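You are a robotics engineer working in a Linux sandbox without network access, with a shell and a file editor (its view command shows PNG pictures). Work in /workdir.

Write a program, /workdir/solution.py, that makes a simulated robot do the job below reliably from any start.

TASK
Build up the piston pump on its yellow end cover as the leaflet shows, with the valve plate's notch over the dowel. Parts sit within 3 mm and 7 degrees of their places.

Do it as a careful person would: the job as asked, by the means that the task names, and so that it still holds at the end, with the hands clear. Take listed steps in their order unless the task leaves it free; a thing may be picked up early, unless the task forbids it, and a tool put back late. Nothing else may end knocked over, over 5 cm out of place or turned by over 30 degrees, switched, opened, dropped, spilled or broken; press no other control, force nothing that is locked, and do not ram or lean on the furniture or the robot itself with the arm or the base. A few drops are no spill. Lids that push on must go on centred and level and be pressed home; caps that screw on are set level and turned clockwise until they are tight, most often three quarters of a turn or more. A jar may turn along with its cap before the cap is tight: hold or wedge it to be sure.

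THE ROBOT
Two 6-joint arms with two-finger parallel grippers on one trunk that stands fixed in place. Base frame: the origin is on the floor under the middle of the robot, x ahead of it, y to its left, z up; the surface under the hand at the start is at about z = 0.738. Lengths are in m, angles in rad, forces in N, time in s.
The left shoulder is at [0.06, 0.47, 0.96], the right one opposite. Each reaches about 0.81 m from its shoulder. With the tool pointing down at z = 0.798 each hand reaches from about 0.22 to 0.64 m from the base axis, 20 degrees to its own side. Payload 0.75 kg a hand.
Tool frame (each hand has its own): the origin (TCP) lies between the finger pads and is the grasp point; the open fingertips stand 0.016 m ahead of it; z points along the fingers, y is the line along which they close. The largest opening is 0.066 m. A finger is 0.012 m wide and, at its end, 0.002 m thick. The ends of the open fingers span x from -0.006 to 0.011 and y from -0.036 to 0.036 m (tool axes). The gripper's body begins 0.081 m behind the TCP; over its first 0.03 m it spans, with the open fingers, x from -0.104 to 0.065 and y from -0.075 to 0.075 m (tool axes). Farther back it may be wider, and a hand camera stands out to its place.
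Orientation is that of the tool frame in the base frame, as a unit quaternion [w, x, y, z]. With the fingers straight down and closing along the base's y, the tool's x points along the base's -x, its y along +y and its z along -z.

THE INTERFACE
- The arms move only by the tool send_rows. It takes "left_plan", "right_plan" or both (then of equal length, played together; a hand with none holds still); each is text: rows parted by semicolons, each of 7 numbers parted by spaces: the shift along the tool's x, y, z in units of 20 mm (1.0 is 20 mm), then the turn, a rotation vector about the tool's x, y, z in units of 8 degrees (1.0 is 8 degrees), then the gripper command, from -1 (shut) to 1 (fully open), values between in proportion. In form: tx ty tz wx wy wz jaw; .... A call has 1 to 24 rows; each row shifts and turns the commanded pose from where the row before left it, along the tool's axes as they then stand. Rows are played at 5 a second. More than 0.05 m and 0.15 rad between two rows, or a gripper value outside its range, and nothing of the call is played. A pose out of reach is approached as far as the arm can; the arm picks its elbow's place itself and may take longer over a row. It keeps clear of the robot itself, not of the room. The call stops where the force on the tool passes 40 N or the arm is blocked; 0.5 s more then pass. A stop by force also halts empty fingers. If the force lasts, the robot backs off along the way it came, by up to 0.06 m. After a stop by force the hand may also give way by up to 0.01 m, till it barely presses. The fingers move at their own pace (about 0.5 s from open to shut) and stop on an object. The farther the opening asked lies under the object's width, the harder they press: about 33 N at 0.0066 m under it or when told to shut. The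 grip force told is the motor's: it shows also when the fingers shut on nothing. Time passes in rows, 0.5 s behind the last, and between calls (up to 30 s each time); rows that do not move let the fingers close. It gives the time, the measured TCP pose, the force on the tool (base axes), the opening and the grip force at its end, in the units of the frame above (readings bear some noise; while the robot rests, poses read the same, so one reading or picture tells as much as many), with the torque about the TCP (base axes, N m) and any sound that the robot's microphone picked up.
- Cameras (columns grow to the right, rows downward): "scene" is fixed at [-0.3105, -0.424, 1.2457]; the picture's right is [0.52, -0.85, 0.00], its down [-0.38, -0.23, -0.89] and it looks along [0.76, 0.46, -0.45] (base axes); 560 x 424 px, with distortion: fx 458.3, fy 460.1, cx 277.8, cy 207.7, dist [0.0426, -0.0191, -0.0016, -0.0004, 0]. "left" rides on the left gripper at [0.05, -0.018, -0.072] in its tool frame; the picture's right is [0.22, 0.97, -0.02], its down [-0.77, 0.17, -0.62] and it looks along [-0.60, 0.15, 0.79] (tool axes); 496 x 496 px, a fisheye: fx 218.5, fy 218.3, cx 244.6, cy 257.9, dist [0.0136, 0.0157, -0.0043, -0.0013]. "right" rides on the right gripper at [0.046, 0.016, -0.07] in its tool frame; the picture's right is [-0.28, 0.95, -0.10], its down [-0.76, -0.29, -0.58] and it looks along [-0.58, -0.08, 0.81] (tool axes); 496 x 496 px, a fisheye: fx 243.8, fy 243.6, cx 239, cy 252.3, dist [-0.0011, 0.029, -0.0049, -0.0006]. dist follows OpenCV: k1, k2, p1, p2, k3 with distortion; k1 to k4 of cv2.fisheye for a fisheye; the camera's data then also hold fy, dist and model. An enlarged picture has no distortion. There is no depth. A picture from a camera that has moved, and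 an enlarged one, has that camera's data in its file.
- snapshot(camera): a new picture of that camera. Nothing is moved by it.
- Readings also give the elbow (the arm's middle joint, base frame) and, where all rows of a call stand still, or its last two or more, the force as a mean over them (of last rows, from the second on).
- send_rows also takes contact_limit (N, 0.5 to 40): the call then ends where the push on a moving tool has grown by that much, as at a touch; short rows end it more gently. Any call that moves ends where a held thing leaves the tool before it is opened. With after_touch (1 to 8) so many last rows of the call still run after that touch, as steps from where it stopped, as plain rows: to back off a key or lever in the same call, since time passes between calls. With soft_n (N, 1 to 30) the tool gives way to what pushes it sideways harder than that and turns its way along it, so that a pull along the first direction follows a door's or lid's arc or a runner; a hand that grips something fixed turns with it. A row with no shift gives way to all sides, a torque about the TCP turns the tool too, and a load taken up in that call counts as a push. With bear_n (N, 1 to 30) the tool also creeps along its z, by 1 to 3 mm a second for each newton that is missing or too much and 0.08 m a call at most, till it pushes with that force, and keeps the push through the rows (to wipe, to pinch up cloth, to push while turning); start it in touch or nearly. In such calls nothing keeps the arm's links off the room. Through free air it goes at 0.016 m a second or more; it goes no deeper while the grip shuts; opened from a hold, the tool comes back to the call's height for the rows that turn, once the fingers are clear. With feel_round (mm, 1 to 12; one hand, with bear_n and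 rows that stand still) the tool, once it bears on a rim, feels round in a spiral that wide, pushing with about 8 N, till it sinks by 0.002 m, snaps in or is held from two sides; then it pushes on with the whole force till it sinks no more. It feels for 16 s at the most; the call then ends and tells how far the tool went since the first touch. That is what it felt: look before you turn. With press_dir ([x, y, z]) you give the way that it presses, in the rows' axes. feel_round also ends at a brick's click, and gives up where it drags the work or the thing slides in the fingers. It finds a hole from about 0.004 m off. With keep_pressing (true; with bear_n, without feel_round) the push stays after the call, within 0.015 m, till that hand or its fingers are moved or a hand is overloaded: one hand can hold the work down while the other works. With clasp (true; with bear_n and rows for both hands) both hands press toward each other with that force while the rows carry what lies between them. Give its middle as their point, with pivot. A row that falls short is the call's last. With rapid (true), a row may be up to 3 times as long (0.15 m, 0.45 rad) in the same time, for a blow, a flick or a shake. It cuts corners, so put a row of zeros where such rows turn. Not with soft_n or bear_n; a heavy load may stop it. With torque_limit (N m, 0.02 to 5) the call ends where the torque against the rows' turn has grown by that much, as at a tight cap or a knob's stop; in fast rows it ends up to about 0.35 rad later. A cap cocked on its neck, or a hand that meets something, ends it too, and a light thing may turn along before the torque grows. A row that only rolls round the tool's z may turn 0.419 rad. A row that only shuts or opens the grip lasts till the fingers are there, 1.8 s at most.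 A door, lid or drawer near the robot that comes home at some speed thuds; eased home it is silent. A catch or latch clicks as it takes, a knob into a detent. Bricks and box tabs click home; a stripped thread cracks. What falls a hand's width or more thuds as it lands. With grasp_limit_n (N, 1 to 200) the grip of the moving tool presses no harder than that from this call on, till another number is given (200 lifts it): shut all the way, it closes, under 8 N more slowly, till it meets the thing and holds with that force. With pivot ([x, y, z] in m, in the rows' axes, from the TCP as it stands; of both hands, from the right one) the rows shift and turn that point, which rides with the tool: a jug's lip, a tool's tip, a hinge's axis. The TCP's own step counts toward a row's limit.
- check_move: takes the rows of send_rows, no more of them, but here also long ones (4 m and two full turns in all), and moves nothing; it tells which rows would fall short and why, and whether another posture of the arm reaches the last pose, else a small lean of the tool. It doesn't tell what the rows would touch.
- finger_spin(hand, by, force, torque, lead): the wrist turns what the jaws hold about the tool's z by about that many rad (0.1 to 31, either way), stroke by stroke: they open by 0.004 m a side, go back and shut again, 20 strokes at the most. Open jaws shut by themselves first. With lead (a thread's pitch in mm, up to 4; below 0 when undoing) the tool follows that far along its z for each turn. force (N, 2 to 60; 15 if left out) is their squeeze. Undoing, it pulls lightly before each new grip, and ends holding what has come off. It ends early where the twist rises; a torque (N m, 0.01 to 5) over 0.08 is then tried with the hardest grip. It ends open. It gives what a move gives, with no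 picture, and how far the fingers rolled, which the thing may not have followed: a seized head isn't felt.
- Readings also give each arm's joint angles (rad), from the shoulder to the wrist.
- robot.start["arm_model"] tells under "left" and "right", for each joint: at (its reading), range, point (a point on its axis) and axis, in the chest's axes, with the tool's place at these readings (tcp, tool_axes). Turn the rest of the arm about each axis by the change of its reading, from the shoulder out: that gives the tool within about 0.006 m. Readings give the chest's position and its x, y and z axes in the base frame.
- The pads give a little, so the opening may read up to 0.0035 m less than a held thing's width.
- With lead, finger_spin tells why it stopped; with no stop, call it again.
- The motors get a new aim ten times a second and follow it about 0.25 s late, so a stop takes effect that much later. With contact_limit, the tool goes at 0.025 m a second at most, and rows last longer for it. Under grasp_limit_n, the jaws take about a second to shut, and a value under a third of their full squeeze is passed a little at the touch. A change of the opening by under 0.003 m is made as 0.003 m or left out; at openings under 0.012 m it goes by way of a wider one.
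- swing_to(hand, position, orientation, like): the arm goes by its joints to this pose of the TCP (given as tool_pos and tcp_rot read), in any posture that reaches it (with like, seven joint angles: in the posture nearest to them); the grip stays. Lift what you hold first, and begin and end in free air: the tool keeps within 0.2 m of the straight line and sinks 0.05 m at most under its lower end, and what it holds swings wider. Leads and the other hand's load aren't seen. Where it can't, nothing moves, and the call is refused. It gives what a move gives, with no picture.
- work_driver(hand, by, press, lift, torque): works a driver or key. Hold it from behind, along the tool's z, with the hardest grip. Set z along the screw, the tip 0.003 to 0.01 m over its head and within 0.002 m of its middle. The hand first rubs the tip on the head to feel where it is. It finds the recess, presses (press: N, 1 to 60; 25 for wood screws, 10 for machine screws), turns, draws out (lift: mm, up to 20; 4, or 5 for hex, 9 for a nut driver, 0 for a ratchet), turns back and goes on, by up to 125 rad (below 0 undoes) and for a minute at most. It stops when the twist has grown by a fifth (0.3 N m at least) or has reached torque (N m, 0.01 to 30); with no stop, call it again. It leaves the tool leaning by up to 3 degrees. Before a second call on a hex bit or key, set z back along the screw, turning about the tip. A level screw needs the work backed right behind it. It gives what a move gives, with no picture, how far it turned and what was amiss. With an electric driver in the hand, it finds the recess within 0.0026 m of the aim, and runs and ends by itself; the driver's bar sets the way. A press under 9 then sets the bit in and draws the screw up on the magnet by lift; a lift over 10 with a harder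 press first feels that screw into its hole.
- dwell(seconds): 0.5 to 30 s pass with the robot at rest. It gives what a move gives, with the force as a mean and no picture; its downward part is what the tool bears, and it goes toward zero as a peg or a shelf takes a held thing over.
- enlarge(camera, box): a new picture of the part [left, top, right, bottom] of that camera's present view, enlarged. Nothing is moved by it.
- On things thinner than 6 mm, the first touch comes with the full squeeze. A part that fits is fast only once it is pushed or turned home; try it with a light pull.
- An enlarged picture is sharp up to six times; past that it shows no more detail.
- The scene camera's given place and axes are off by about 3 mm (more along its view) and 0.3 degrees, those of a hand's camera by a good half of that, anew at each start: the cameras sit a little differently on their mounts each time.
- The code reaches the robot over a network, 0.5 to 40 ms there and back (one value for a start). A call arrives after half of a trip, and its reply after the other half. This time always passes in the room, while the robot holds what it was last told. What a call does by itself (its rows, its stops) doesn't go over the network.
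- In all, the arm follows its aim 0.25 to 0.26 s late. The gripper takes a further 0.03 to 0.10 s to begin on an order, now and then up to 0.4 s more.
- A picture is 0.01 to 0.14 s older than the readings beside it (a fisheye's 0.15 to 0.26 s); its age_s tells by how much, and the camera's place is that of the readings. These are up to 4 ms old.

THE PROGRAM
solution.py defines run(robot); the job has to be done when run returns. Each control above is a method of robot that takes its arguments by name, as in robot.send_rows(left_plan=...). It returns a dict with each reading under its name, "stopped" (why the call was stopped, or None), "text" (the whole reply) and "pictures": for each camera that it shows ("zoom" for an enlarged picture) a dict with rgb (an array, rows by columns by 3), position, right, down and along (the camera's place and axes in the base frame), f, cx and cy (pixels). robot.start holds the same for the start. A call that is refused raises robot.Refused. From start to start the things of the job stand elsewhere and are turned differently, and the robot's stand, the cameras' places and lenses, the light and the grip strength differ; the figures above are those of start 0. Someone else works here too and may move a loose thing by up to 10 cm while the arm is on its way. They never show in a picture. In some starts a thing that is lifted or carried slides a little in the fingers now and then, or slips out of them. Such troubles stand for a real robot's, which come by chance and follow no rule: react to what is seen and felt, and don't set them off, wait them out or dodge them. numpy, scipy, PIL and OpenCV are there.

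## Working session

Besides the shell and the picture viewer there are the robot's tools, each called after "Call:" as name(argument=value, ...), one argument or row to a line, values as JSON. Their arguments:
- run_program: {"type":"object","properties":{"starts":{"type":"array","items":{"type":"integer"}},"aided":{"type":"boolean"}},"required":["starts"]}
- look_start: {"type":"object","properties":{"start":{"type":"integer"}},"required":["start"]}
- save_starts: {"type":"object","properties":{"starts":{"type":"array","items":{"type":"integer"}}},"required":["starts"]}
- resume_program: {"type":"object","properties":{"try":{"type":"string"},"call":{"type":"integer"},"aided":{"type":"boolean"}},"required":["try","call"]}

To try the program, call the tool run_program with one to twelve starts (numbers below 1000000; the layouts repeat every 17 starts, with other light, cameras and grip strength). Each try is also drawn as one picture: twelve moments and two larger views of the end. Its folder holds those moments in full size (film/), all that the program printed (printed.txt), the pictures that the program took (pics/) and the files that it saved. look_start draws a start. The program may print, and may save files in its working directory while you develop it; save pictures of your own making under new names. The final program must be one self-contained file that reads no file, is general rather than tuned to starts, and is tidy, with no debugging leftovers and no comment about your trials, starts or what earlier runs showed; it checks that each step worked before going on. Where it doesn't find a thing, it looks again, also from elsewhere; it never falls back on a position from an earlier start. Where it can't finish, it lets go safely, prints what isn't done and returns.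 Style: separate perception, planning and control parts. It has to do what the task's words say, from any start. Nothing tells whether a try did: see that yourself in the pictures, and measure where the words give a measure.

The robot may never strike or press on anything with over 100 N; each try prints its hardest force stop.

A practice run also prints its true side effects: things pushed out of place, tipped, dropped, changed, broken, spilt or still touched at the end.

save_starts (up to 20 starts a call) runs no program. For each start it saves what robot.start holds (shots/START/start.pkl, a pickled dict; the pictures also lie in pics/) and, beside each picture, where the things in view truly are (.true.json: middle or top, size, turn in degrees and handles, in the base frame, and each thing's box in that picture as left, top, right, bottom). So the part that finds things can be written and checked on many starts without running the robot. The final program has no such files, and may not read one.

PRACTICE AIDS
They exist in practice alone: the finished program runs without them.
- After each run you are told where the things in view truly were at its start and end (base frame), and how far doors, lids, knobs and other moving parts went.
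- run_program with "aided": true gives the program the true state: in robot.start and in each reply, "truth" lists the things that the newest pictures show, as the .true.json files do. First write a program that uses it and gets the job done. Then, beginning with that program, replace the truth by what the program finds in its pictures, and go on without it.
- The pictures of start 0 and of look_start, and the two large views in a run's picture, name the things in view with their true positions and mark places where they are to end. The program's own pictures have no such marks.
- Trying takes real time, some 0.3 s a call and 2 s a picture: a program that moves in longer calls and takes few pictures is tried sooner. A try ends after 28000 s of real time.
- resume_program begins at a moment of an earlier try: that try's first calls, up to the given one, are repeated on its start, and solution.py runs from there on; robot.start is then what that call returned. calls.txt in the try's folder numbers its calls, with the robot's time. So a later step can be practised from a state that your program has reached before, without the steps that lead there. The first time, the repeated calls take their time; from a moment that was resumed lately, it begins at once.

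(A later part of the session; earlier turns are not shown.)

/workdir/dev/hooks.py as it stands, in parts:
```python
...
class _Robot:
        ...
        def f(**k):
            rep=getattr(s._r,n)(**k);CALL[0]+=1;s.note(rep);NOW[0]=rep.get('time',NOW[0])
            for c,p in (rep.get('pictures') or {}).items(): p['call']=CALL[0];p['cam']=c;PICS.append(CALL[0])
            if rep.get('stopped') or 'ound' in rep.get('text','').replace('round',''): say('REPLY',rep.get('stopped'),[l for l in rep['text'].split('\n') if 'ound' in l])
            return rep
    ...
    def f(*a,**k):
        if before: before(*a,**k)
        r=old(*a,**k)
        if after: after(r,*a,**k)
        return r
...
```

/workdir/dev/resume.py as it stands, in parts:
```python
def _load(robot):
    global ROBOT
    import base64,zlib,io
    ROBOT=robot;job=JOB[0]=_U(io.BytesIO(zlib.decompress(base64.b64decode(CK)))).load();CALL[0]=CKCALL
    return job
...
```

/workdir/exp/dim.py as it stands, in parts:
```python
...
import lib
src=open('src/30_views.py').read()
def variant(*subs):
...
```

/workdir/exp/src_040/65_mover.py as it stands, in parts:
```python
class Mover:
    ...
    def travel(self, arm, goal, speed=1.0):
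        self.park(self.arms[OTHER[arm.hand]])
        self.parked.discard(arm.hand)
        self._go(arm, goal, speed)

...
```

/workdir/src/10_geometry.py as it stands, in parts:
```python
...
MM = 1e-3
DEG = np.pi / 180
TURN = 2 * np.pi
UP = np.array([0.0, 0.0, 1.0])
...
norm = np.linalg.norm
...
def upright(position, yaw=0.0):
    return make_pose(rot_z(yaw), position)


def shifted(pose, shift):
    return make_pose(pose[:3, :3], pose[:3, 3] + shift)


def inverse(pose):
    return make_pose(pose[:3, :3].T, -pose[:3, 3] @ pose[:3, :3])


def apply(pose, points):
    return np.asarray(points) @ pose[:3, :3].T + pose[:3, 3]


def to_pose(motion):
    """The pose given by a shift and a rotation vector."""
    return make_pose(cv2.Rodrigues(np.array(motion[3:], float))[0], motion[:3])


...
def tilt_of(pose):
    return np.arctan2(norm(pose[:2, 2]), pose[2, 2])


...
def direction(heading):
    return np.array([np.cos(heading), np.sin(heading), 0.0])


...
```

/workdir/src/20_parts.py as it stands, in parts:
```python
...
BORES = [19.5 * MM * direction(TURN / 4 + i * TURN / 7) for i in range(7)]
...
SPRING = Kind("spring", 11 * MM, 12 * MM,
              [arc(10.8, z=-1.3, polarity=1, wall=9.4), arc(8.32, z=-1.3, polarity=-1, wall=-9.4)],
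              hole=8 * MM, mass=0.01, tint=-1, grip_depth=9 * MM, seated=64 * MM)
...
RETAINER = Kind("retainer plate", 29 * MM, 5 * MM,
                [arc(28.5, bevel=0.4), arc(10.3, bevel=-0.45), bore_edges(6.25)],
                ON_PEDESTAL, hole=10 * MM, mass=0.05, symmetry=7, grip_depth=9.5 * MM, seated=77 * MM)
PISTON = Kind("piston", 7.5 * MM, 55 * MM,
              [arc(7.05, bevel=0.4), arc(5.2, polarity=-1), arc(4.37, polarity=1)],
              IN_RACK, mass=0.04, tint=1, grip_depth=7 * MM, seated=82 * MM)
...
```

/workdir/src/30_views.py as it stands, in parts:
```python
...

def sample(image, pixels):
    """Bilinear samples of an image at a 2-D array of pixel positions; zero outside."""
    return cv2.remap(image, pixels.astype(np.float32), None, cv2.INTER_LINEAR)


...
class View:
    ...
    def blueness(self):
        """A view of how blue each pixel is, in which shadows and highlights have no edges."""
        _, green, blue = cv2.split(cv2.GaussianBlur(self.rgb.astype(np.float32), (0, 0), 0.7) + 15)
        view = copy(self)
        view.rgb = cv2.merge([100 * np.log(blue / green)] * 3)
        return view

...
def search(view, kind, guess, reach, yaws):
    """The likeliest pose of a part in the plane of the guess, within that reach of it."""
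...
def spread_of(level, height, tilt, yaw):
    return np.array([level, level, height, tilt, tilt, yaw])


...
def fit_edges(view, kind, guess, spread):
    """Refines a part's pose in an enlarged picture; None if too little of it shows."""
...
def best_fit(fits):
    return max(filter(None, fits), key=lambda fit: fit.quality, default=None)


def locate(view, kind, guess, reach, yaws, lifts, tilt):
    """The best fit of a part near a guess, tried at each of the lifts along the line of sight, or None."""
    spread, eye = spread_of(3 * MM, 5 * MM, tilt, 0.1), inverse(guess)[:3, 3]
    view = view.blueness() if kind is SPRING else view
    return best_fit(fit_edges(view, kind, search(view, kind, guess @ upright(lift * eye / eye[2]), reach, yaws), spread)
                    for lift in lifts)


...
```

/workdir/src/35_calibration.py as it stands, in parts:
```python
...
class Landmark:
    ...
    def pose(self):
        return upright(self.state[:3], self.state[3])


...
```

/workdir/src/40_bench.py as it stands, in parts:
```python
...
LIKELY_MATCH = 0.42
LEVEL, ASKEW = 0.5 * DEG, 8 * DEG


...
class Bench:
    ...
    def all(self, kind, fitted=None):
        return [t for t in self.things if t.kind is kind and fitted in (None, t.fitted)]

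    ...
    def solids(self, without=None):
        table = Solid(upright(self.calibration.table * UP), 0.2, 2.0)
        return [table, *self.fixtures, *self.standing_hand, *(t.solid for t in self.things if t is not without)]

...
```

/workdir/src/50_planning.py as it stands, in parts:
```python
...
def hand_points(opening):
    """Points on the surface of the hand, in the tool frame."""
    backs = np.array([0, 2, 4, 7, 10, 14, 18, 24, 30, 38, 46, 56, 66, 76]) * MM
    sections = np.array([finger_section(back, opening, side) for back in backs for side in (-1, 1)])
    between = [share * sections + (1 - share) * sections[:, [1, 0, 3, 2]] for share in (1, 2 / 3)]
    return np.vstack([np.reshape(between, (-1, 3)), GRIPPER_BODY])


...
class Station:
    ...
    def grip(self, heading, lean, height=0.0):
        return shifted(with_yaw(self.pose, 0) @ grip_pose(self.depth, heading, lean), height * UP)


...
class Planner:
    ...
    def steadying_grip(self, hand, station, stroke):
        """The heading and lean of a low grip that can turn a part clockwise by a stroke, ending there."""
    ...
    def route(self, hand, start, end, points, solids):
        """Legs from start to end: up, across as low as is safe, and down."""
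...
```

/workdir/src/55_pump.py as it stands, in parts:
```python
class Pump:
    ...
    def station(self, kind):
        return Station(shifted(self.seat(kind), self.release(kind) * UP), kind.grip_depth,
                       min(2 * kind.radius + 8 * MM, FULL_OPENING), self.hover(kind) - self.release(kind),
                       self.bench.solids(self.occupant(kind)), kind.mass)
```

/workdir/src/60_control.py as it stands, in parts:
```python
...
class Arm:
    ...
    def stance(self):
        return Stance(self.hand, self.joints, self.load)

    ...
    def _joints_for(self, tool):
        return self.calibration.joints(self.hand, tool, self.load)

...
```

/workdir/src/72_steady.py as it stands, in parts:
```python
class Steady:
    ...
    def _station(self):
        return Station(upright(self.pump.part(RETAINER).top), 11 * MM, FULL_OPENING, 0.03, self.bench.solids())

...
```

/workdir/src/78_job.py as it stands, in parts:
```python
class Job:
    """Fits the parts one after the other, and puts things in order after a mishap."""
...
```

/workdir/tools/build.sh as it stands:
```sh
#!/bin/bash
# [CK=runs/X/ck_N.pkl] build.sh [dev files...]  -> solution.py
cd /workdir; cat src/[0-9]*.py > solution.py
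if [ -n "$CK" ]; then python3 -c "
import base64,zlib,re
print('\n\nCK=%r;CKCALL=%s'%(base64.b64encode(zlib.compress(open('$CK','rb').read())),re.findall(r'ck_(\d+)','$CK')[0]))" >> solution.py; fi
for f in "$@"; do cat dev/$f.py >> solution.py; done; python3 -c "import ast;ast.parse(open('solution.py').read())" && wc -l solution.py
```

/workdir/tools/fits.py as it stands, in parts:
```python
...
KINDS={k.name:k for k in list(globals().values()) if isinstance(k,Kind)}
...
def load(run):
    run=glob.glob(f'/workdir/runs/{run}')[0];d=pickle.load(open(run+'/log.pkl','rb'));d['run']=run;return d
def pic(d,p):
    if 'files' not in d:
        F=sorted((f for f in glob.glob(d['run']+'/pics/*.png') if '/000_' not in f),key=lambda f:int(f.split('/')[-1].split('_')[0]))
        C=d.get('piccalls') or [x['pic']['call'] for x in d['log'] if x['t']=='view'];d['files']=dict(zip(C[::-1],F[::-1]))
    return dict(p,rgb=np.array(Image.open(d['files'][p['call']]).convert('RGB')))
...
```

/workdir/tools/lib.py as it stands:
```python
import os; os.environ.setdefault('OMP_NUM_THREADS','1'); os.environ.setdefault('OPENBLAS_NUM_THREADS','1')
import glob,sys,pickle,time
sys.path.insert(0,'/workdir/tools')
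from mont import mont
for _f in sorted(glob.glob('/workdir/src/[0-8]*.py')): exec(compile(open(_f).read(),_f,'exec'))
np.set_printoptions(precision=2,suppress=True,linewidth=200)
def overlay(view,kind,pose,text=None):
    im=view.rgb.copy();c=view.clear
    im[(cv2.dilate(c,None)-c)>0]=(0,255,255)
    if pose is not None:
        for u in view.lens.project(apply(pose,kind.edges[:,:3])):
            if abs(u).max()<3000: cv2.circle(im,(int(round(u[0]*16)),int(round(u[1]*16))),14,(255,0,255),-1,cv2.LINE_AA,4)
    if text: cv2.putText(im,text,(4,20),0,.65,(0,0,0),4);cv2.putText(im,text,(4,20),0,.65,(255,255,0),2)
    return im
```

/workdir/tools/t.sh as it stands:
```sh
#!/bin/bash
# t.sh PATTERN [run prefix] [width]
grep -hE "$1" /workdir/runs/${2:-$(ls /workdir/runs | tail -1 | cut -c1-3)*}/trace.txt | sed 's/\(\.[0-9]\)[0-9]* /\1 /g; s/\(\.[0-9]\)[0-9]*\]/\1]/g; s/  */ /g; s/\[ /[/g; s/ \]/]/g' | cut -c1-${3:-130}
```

View /workdir/v/a.png

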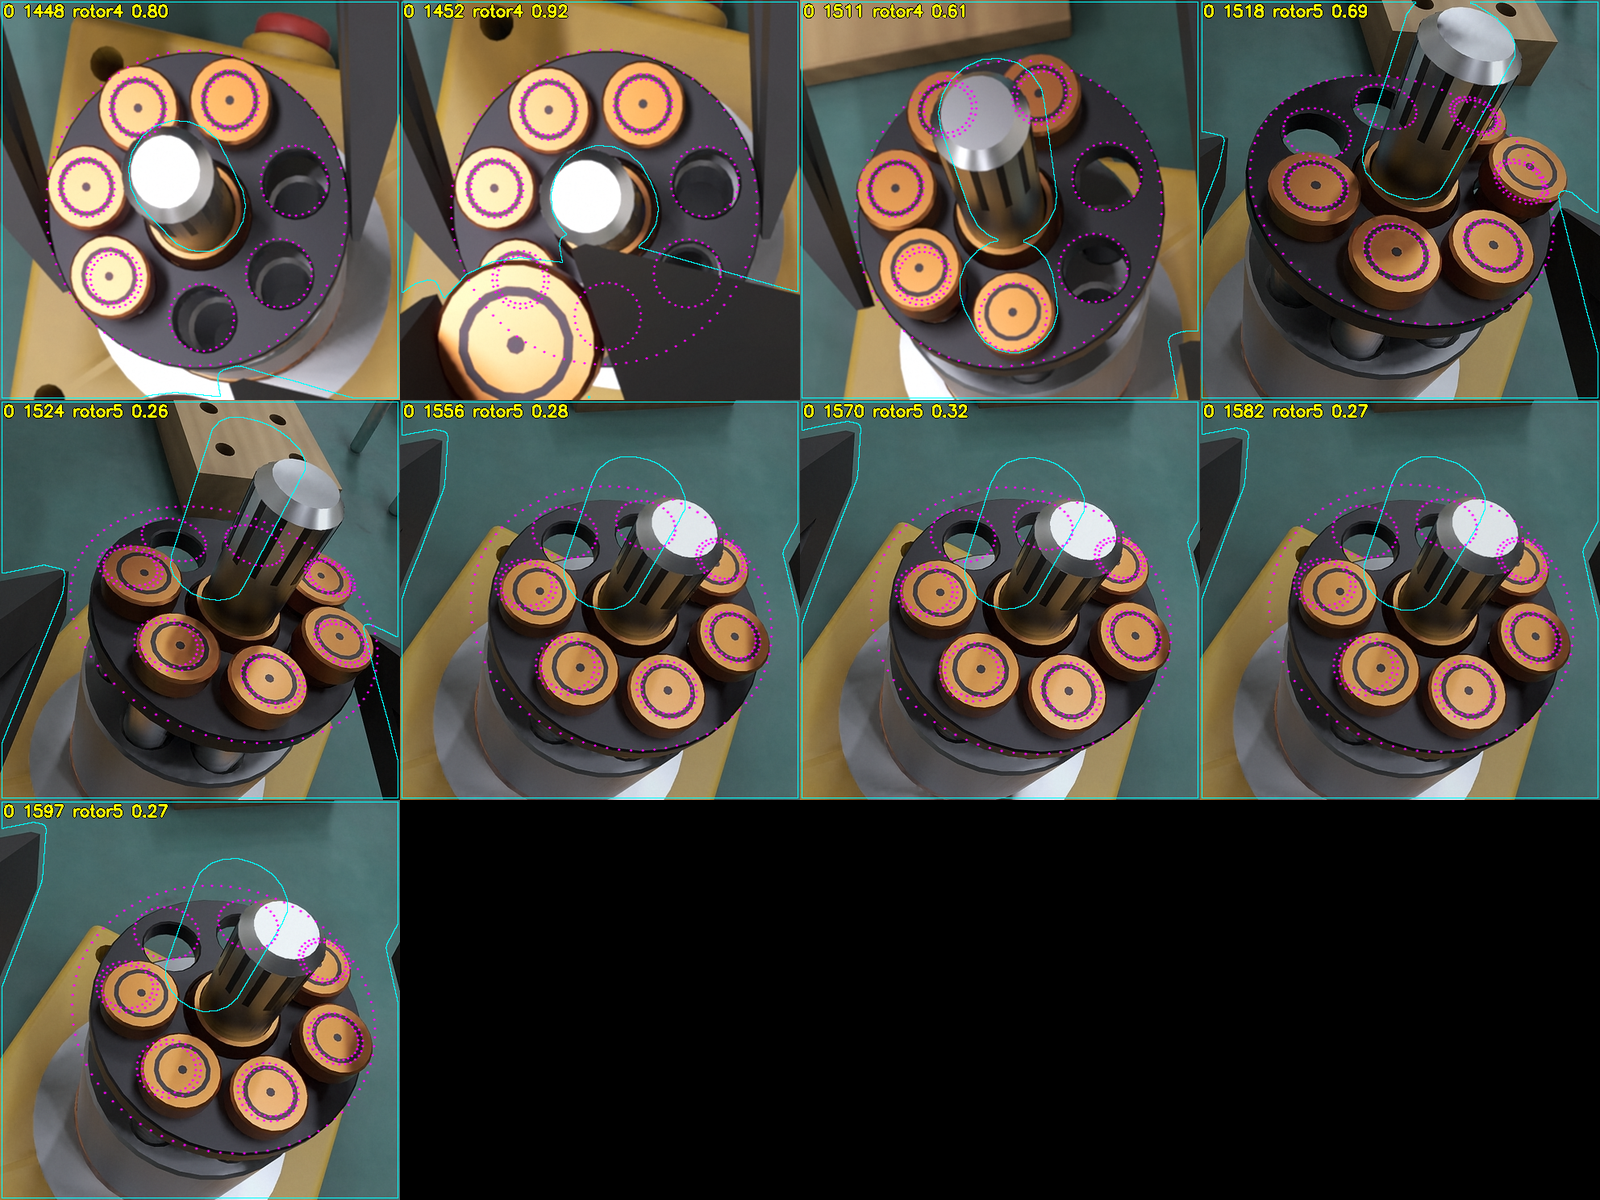

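```bash
cd /workdir; python3 - <<'E'
from tools.sub import sub
# perception
sub('30_views.py','''    """The best fit of a part near a guess, tried at each of the lifts along the line of sight, or None."""
    spread, eye = spread_of(3 * MM, 5 * MM, tilt, 0.1), inverse(guess)[:3, 3]
    view = view.blueness() if kind is SPRING else view
    return best_fit(fit_edges(view, kind, search(view, kind, guess @ upright(lift * eye / eye[2]), reach, yaws), spread)
                    for lift in lifts)
''','''    """The best fit of a part near a guess, or None.

    It is tried at each of the lifts along the line of sight and, if it may lie askew, tipped to all sides.
    """
    spread, eye = spread_of(3 * MM, 5 * MM, tilt, 0.1), inverse(guess)[:3, 3]
    view = view.blueness() if kind is SPRING else view
    tips = [np.zeros(3), *(tilt * direction(sixth * TURN / 6) for sixth in range(6) if tilt >= ASKEW)]
    starts = [guess @ to_pose([*(lift * eye / eye[2]), *tip]) for lift in lifts for tip in tips]
    return best_fit(fit_edges(view, kind, search(view, kind, start, reach, yaws), spread) for start in starts)
''')
sub('30_views.py','''def sample(image''','''LEVEL, ASKEW = 0.5 * DEG, 9 * DEG


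def sample(image''')
sub('40_bench.py','''LEVEL, ASKEW = 0.5 * DEG, 8 * DEG
''','')
E
cat > tools/rt.py <<'E'
from fits import *
d=load('043_start0');ims=[]
for e in d['log']:
    if e['t']=='fit' and e['kind'].startswith('rotor') and e['pic']['call']>1440:
        t=time.time();V=view(d,e);k=KINDS[e['kind']];f=locate(V,k,e['guess'],.012,e['yaws'],e['lifts'],ASKEW)
        P=e['cam']@f.pose
        print('%d%s %.2f>%.2f t%.1f z%.1f'%(e['pic']['call'],V.stance.hand[0],e['q'] or 0,f.quality,tilt_of(P)/DEG,(P-e['cam']@e['guess'])[2,3]/MM),P[:2,2]/DEG,(apply(P,-.005*UP)-(e['cam']@e['guess'])[:3,3])/MM,time.time()-t)
E
cd tools; python3 rt.py
```

```text
1448r 0.80>0.83 t5.6 z2.7 [-2.34  5.03] [-1.45  0.52 -2.33] 0.39025020599365234
1452r 0.92>1.00 t6.5 z2.3 [-3.66  5.42] [-0.16 -0.17 -2.63] 0.36432695388793945
1511r 0.61>0.63 t1.9 z2.0 [-0.09  1.91] [ 0.22 -1.23 -2.95] 0.3594388961791992
1518l 0.69>0.72 t1.4 z-0.4 [-1.1  -0.84] [-0.56 -1.06 -5.41] 0.3957967758178711
1524l 0.26>0.33 t6.0 z-1.1 [-5.71 -1.99] [-4.55  3.79 -6.09] 0.37728381156921387
1556l 0.28>0.33 t10.0 z-1.7 [-7.56  6.59] [-4.69  3.51 -6.63] 0.41412878036499023
1570l 0.32>0.38 t8.8 z-2.5 [-6.44  5.91] [-4.92  3.27 -7.5 ] 0.4369387626647949
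1582l 0.27>0.32 t9.5 z-1.6 [-7.75  5.52] [-4.61  3.59 -6.55] 0.4038577079772949
1597l 0.27>0.33 t10.1 z-1.6 [-7.84  6.35] [-4.58  3.45 -6.56] 0.3895883560180664
```

```bash
cd /workdir; ls runs/043_start0 | grep -v ck_; ls runs/043_start0/film; ls runs/043_start0/pics | tail -3; cat tools/truth.py | head -20
```

```text
calls.txt
film
film.png
log.pkl
pics
printed.txt
solution.py
trace.txt
00_0s.png
01_51s.png
02_102s.png
03_163s.png
04_255s.png
05_397s.png
06_643s.png
07_793s.png
08_976s.png
09_1204s.png
10_1481s.png
11_1805s.png
983_zoom.png
984_zoom.json
984_zoom.png
import json,pickle,numpy as np
def truth(s):
    out=[]
    for c in ('scene','left','right'):
        for t in json.load(open(f'/workdir/shots/{s}/pics/000_{c}.true.json'))['things']:
            if not any(o['name']==t['name'] and o.get('centre')==t.get('centre') for o in out): out.append(t)
    return out
if __name__=='__main__':
  for s in range(20):
    T=truth(s); d=pickle.load(open(f'/workdir/shots/{s}/start.pkl','rb'))
    p=d['pictures']['scene']
    print(s,'cam',p['position'],p['along'],p['f'],'L',d['left_tool_pos'],'R',d['right_tool_pos'],len(T))
    print('   ','; '.join(f"{t['name'].split()[-1] if 'plate' not in t['name'] else t['name'].split()[0]} {t['centre'][0]:.2f},{t['centre'][1]:.2f},{t['foot_top_z'][0]:.3f}"+(f" y{t['yaw']:.0f}" if t['name'] in('valve plate','pump end cover','parts board') else '')+(f" T{t['tilt']}" if t['tilt'] else '') for t in T if 'piston' not in t['name']))
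```

```bash
cd /workdir/tools; cat > rt2.py <<'E'
from fits import *
d=load('043_start0');ims=[]
for e in d['log']:
    if e['t']=='fit' and e['kind'].startswith('rotor') and e['pic']['call'] in (1415,1448,1511,1518,1524,1556):
        V=view(d,e);V.clear[:]=1;out=[]
        G=e['guess']
        if e['pic']['call']>1520: G=inverse(e['cam'])@shifted(e['cam']@G,[-.004,.004,0])
        for b in BORES[:5]:
            f=locate(V,PISTON,G@upright(b),.005,[0],[-.008,-.004,0,.004,.008],2*DEG)
            out.append('%.2f %s'%(f.quality,(e['cam']@f.pose-e['cam']@G@upright(b))[:3,3].round(4)/MM))
        print(e['pic']['call'],*out)
E
python3 rt2.py
```

```text
1415 1.00 [ 0.4 -0.2 -0.8] 1.00 [ 0.4 -0.1 -0.8] 1.00 [ 0.1 -0.1 -0.6] 0.65 [-1.  -1.8 -3.2] 0.19 [-2.5  5.2  4.9]
1448 1.00 [-0.5  1.  -1.5] 0.81 [-0.4  2.1 -2. ] 1.00 [-1.3  3.  -1.5] 1.00 [-2.6  2.8  1.9] 0.21 [ -1.9   0.6 -11.3]
1511 0.68 [ 0.9  1.4 -1.8] 0.42 [ 0.5 -0.2  0.3] 0.98 [ 0.4  0.8 -0.6] 1.00 [0.1 0.8 2.5] 1.00 [ 0.  -0.6 -1.6]
1518 1.00 [-0.8 -1.5 -0.5] 1.00 [-1.  -1.6 -0.9] 1.00 [-1.  -1.4 -0.6] 1.00 [-1.  -2.   2.6] 0.16 [-3.4 -6.4 -5.1]
1524 0.98 [-5.2 -7.7 -9.8] 0.96 [-5.3 -6.1 -9. ] 1.00 [-4.  -4.8 -7.4] 1.00 [-3.6 -4.4 -3.8] 0.71 [-4.7 -7.8 -7.9]
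1556 1.00 [ -5.7  -5.1 -14.2] 1.00 [ -5.6  -3.8 -12.8] 1.00 [ -4.2  -2.9 -11. ] 1.00 [-3.5 -2.3 -7.2] 0.51 [-1.1 -2.  -6.9]
```

```bash
cd /workdir; python3 -c "
from PIL import Image
im=Image.open('runs/043_start0/film.png');print(im.size)
w,h=im.size;im.crop((0,int(h*.5),w,h)).save('v/a.png')"; cd tools; cat pics.py
```

```text
(1280, 1000)
# pics.py RUN:call,call RUN:lo-hi ... [w=400] -> v/a.png
from fits import *
ims=[];w=400;cols=4
for a in sys.argv[1:]:
    if a.startswith('w='): w=int(a[2:]);continue
    if a.startswith('c='): cols=int(a[2:]);continue
    run,cs=a.split(':');d=load(run)
    for c in cs.split(','):
        lo,hi=(c.split('-')*2)[:2]
        for k in d['piccalls']:
            if int(lo)<=k<=int(hi):
                im=pic(d,dict(call=k))['rgb'].copy();cv2.putText(im,'%s %d'%(run,k),(4,16),0,.5,(255,255,0));ims.append(im)
print(len(ims));mont(ims[:20],'/workdir/v/a.png',cols,w)
```

View /workdir/v/a.png

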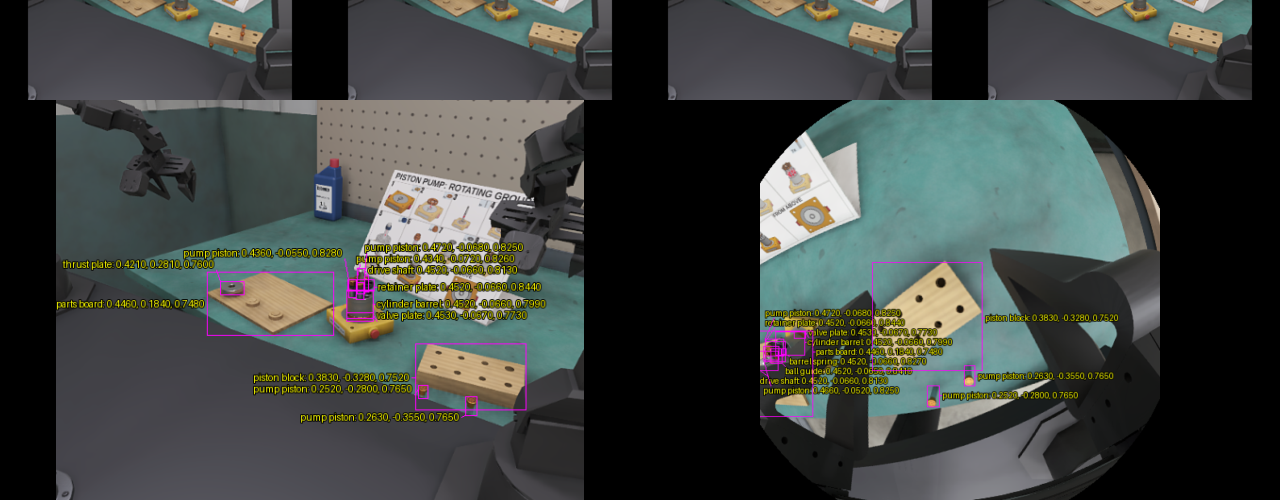

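```bash
cd /workdir/tools; cat > rt2.py <<'E'
from fits import *
d=load('043_start0');ims=[]
for e in d['log']:
    if e['t']=='fit' and e['kind'].startswith('rotor') and e['pic']['call'] in (574,1415,1518,1524,1556):
        p=e['pic'];pic(d,p);print(p['call'],d['files'][p['call']][-16:],{k:v for k,v in p.items() if k in('f','fy','cx','cy','position','along','age_s')},e['cam'][:3,3]/MM,(e['cam']@e['guess'])[:3,3]/MM)
E
python3 rt2.py; grep -E '^ *(1518|1524|1556)\b' ../runs/043_start0/calls.txt | cut -c1-200; python3 pics.py 043_start0:1510-1556 w=320 c=5
```

```text
574 ics/625_zoom.png {'position': array([ 0.5 , -0.01,  0.96]), 'along': array([-0.27, -0.53, -0.81]), 'f': 829.6, 'cx': 227.1, 'cy': 213.4, 'age_s': 0.204} [487.68 -17.97 948.92] [456.98 -72.76 851.38]
1415 cs/1480_zoom.png {'position': array([ 0.5 , -0.01,  0.96]), 'along': array([-0.27, -0.53, -0.81]), 'f': 840.3, 'cx': 246.0, 'cy': 191.8, 'age_s': 0.196} [484.99 -19.84 952.2 ] [456.29 -73.48 851.38]
1518 cs/1584_zoom.png {'position': array([ 0.5 , -0.  ,  0.92]), 'along': array([-0.27, -0.53, -0.8 ]), 'f': 627.3, 'cx': 202.3, 'cy': 339.4, 'age_s': 0.196} [484.71 -13.58 915.44] [455.52 -72.35 851.38]
1524 cs/1590_zoom.png {'position': array([0.5 , 0.01, 0.92]), 'along': array([-0.32, -0.54, -0.78]), 'f': 566.8, 'cx': 236.5, 'cy': 364.7, 'age_s': 0.191} [485.27  -6.94 913.3 ] [454.69 -73.61 851.38]
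1556 cs/1623_zoom.png {'position': array([ 0.51, -0.01,  0.96]), 'along': array([-0.31, -0.5 , -0.81]), 'f': 698.7, 'cx': 238.9, 'cy': 238.2, 'age_s': 0.196} [489.61 -18.55 945.95] [454.69 -73.61 851.38]
1518 1634.1 s enlarge
1524 1642.1 s enlarge
1556 1708.5 s enlarge
10
```

View /workdir/v/a.png

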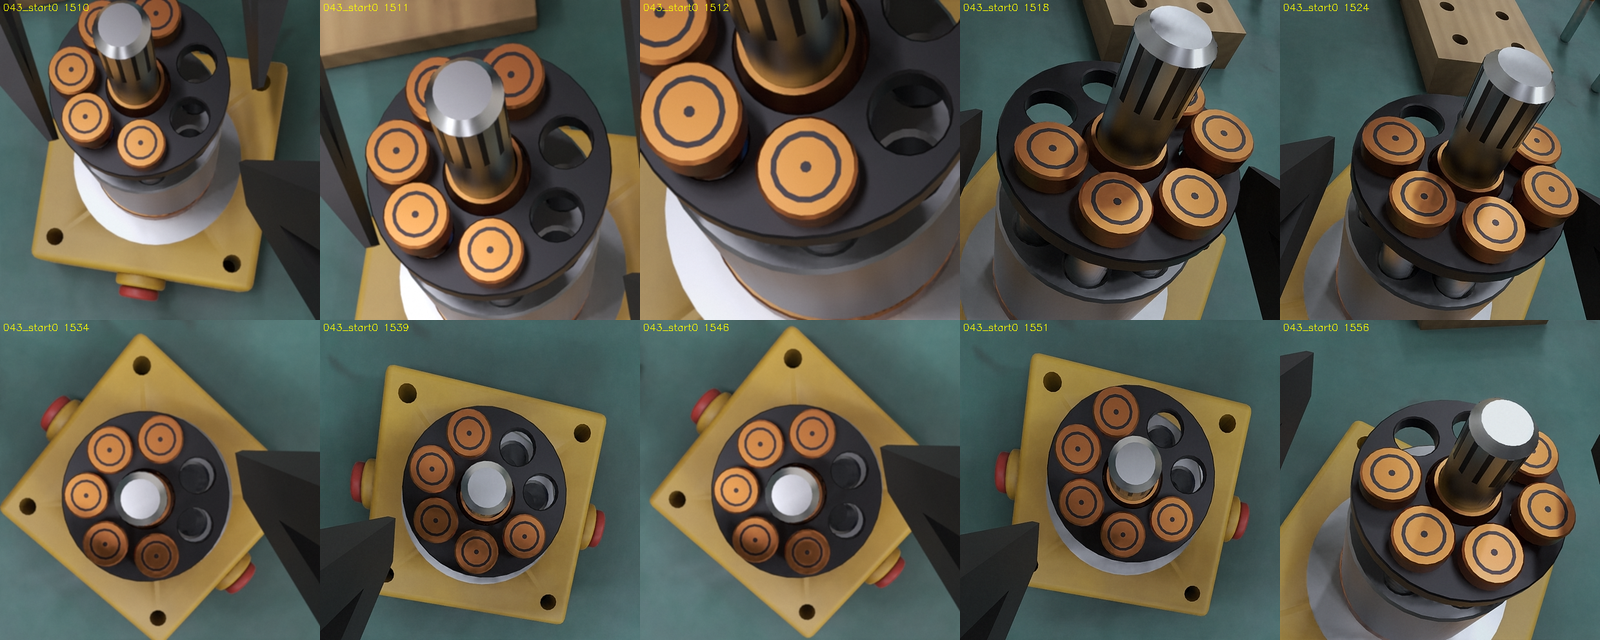

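```bash
cd /workdir; python3 - <<'E'
from tools.ck import *
for r in ('043_start0','043_start8'):
    for f in sorted(glob.glob(f'runs/{r}/ck_*.pkl'),key=lambda f:int(f.split('_')[-1][:-4]))[-9:]:
        c=int(f.split('_')[-1][:-4]);j=ck(r,c);print(r,c,'%.1e'%(norm(j.bench.all(RETAINER)[0].pose[:3,0])-1),end='; ')
E
echo; tools/t.sh 'bear l 2.0' '043_start[08]' | cut -d' ' -f1,7-10 | tr '\n' ';'; tools/t.sh 'ROTOR left' '043_start8' | cut -d' ' -f1,6- | tr '\n' ';'
```

```text
043_start0 1539 1.2e-01; 043_start0 1541 1.2e-01; 043_start0 1551 1.2e-01; 043_start0 1556 1.2e-01; 043_start0 1563 1.2e-01; 043_start0 1570 1.2e-01; 043_start0 1576 1.2e-01; 043_start0 1582 1.2e-01; 043_start0 1592 1.2e-01; 043_start8 692 -2.2e-16; 043_start8 796 -1.3e-14; 043_start8 898 -4.4e-12; 043_start8 988 -1.4e-09; 043_start8 1077 -3.9e-07; 043_start8 1169 -1.1e-04; 043_start8 1256 -2.7e-02; 043_start8 1268 -1.5e-01; 043_start8 1289 -1.5e-01; 
 842.9 [0.4 -1.5 -0.1]; 841.2 [0.4 -1. -0.7]; 842.7 [1.3 -1.7 -0.3]; 841.3 [0.6 -1.3 -0.5]; 841.1 [1.1 -1.8 0.0]; 842.8 [0.6 -0.8 -0.3]; 841.8 [1.6 -1.0 -0.5];1515 [-0.4 -0.2 -0.4] 4.0;1521 [-3.1 5.6 0.0] 2.9; 838.3 [0.6 -2.1 -0.1]; 838.4 [-0.2 -0.9 -0.7]; 838.8 [0.2 -1.7 -0.5]; 839.6 [0.5 -1.2 -0.7]; 840.3 [0.9 -1.4 -0.2]; 838.6 [1.7 -1.1 -0.8]; 839.4 [0.7 -1. -0.9];1080 [-0.0 -1.2 -0.6] 4.4;1086 [1.9 0. -0.8] 3.2;1172 [1.3 -1. -0.4] 4.6;1178 [0.7 -0.7 -1.] 3.3;1260 [1.4 -6.8 -2.1] 7.0; True [0.3 0.1 77.] -58.5; True [0.2 -1.7 76.9] 120.4; True [0.1 -1.8 76.9] 94.1; True [-0.2 -1.9 76.9] 67.4; True [-0.2 -1.1 76.8] 42.3; True [-0.1 -1.7 76.8] 15.2; True [0.9 -1.9 76.7] -8.0;1000 [1. -1.0 76.7] -35.8;1083 [-0.0 -1.8 76.7] -63.7;1089 [1.3 -1.3 76.7] -89.8;1175 [1.1 -1.4 76.8] -118.5;1181 [1.7 -1.4 76.8] -144.3;1263 [1.6 1.5 76.9] -156.4;
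```

```bash
cd /workdir; python3 - <<'E'
from tools.ck import *
import pickle
st=pickle.load(open('shots/0/start.pkl','rb'));print([j['range'] for j in st['arm_model']['left']['joints']] if 'joints' in st['arm_model']['left'] else st['arm_model']['left'].keys())
j=ck('043_start0',1539);s=j.steady;a=s.arm;station=s._station();g=j.planner.steadying_grip('left',station,s.STROKE)
for leg in j.planner.route('left',a.tool,station.grip(*g,station.rise),hand_points(.066),j.bench.solids()):
    print(np.array([a._joints_for(t) for t in leg])[::2],leg[-1][:3,3])
E
grep -E '^ *(154[01])\b' runs/043_start0/calls.txt | cut -c1-300
```

```text
dict_keys(['at', 'range', 'point', 'axis', 'slides', 'tcp', 'tool_axes'])
[[ 1.01  0.86  0.72 -0.14  1.2  -2.61]
 [ 1.    0.86  0.73 -0.21  1.2  -2.46]
 [ 0.99  0.86  0.74 -0.27  1.21 -2.31]
 [ 0.98  0.86  0.75 -0.33  1.24 -2.17]
 [ 0.97  0.86  0.76 -0.39  1.27 -2.03]
 [ 0.96  0.86  0.77 -0.44  1.31 -1.89]
 [ 0.94  0.86  0.78 -0.48  1.37 -1.76]
 [ 0.93  0.86  0.79 -0.52  1.43 -1.64]
 [ 0.92  0.86  0.79 -0.54  1.49 -1.52]
 [ 0.91  0.86  0.8  -0.56  1.56 -1.4 ]
 [ 0.9   0.87  0.81 -0.57  1.64 -1.29]
 [ 0.89  0.87  0.82 -0.56  1.71 -1.18]
 [ 0.88  0.87  0.82 -0.55  1.79 -1.06]
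 [ 0.87  0.87  0.83 -0.52  1.87 -0.95]
 [ 0.86  0.88  0.84 -0.48  1.95 -0.83]
 [ 0.85  0.88  0.84 -0.43  2.02 -0.71]
 [ 0.84  0.88  0.85 -0.36  2.09 -0.58]
 [ 0.83  0.88  0.85 -0.28  2.15 -0.44]
 [ 0.82  0.89  0.86 -0.18  2.2  -0.29]
 [ 0.81  0.89  0.86 -0.07  2.23 -0.13]
 [ 0.8   0.89  0.87  0.05  2.26  0.03]
 [ 0.79  0.9   0.87  0.18  2.26  0.2 ]
 [ 0.78  0.9   0.88  0.32  2.25  0.37]
 [ 0.77  0.9   0.88  0.45  2.22  0.53]
 [ 0.76  0.91  0.89  0.57  2.18  0.67]
 [ 0.75  0.91  0.89  0.69  2.12  0.81]
 [ 0.74  0.92  0.89  0.79  2.05  0.93]
 [ 0.73  0.92  0.9   0.88  1.96  1.03]
 [ 0.72  0.92  0.9   0.96  1.87  1.12]
 [ 0.71  0.93  0.9   1.03  1.77  1.2 ]
 [ 0.7   0.93  0.91  1.09  1.67  1.27]
 [ 0.69  0.94  0.91  1.15  1.56  1.32]
 [ 0.68  0.94  0.91  1.21  1.45  1.37]
 [ 0.67  0.95  0.92  1.26  1.33  1.41]
 [ 0.65  0.95  0.92  1.31  1.21  1.44]
 [ 0.64  0.96  0.92  1.35  1.09  1.47]] [ 0.46 -0.06  0.92]
[[0.64 0.96 0.92 1.35 1.09 1.47]
 [0.64 0.98 0.93 1.37 1.08 1.43]
 [0.64 1.02 0.93 1.39 1.07 1.39]] [ 0.46 -0.06  0.87]
1540 1679.5 s send_rows
1541 1680.2 s send_rows
```

```bash
cd /workdir; python3 -c "
import pickle
st=pickle.load(open('shots/0/start.pkl','rb'));print(st['arm_model']['left']['range'])"
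cat > dev/x_lim.py <<'E'
def _run(robot):
    old=_load(robot);j=Job(robot);j.calibration.__dict__.update(old.calibration.__dict__)
    s=old.steady;station=s._station();g=old.planner.steadying_grip('left',station,s.STROKE)
    a=j.mover.arms['left'];j.mover.travel(a,s.arm.tool)
    _c=a._call
    def c(*x,**k):
        r=_c(*x,**k);print(r['text'][:420]);return r
    a._call=c
    try: j.mover.travel(a,station.grip(*g,.08))
    except Failed as e: print(e)
    print(a.aim,a.joints)
E
CK=runs/043_start0/ck_1539.pkl tools/build.sh hooks resume x_lim
```

```text
[[-3.05433, 3.05433], [-1.81514, 1.22173], [0.0, 0.0], [0.03491, 3.10669], [-3.05433, 3.05433], [-1.8326, 2.19911], [-3.05433, 3.05433]]
2519 solution.py
```

Call:
run_program(
  starts=[0],
)

```text
start 0: the program ran to its end; ended at 23 s after 6 calls; force stops 0; side effects: none; picture: runs/044_start0/film.png
truly, at the start (base frame, m): valve plate middle [0.4, 0.194, 0.759], turned 22.0 degrees; cylinder barrel middle [0.671, 0.183, 0.759], turned -27.0 degrees; barrel spring middle [0.501, 0.265, 0.752], turned 157.0 degrees; ball guide middle [0.595, 0.38, 0.745], turned 25.0 degrees; retainer plate middle [0.38, 0.108, 0.758], turned 76.0 degrees; drive shaft middle [0.417, -0.388, 0.806], turned -79.0 degrees; thrust plate middle [0.421, 0.279, 0.76], turned -1.0 degrees; pump piston middle [0.282, -0.06, 0.765], turned -112.0 degrees; pump piston middle [0.252, -0.28, 0.765], turned -88.0 degrees; pump piston middle [0.362, -0.353, 0.769], turned -48.0 degrees; pump piston middle [0.263, -0.355, 0.765], turned -37.0 degrees; pump piston middle [0.536, -0.181, 0.765], turned -76.0 degrees; pump piston middle [0.397, -0.164, 0.765], turned -95.0 degrees; pump piston middle [0.411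, -0.347, 0.769], turned 35.0 degrees; parts board middle [0.447, 0.183, 0.748], turned -104.0 degrees; pump end cover middle [0.456, -0.071, 0.757], turned -120.0 degrees
truly, at the end (base frame, m): valve plate middle [0.4, 0.194, 0.759], turned 22.0 degrees; cylinder barrel middle [0.671, 0.183, 0.759], turned -27.0 degrees; barrel spring middle [0.501, 0.265, 0.752], turned 157.0 degrees; ball guide middle [0.595, 0.38, 0.745], turned 25.0 degrees; retainer plate middle [0.38, 0.108, 0.758], turned 76.0 degrees; drive shaft middle [0.417, -0.388, 0.806], turned -79.0 degrees; thrust plate middle [0.421, 0.279, 0.76], turned -1.0 degrees; pump piston middle [0.282, -0.06, 0.765], turned -112.0 degrees; pump piston middle [0.252, -0.28, 0.765], turned -88.0 degrees; pump piston middle [0.362, -0.353, 0.769], turned -48.0 degrees; pump piston middle [0.263, -0.355, 0.765], turned -37.0 degrees; pump piston middle [0.536, -0.181, 0.765], turned -76.0 degrees; pump piston middle [0.397, -0.164, 0.765], turned -95.0 degrees; pump piston middle [0.411, -0.347, 0.769], turned 35.0 degrees; pump end cover middle [0.456, -0.071, 0.757], turned -120.0 degrees; piston block middle [0.384, -0.329, 0.752], turned -82.0 degrees
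time: 18.8
left_tool_pos: [0.3443, 0.1569, 0.9085]
left_tcp_rot: [-0.37, 0.349, 0.852, 0.126]
left_ft_force: [-1.9, 0.1, 2.1]
left_ft_torque: [-0.09, -0.15, -0.07]
left_width: 0.0661
left_grip_force: 0.1
left_joint angles: [0.805, 0.894, 0.0, 0.86, 0.077, 2.189, 0.042]
left_elbow: [0.2481, 0.2752, 1.102]
right_tool_pos: [0.3977, -0.4001, 0.9829]
right_tcp_rot: [0.002, 0.958, -0.115, 0.262]
right_ft_force: [3.9, 2.4, 
time: 22.9
left_tool_pos: [0.4684, -0.0552, 0.9344]
left_tcp_rot: [-0.467, -0.533, 0.617, -0.34]
left_ft_force: [-5.8, 3.0, 1.8]
left_ft_torque: [0.02, -0.02, -0.08]
left_width: 0.0661
left_grip_force: 0.0
left_joint angles: [0.648, 0.948, 0.0, 0.916, 1.337, 1.089, 1.491]
left_elbow: [0.282, 0.302, 1.087]
right_tool_pos: [0.3977, -0.4001, 0.9829]
right_tcp_rot: [0.002, 0.958, -0.115, 0.262]
right_ft_force: [4.6, 1.7,
[0.64 0.94 0.94 1.36 1.08 1.48] [0.65 0.95 0.92 1.34 1.09 1.49]
```

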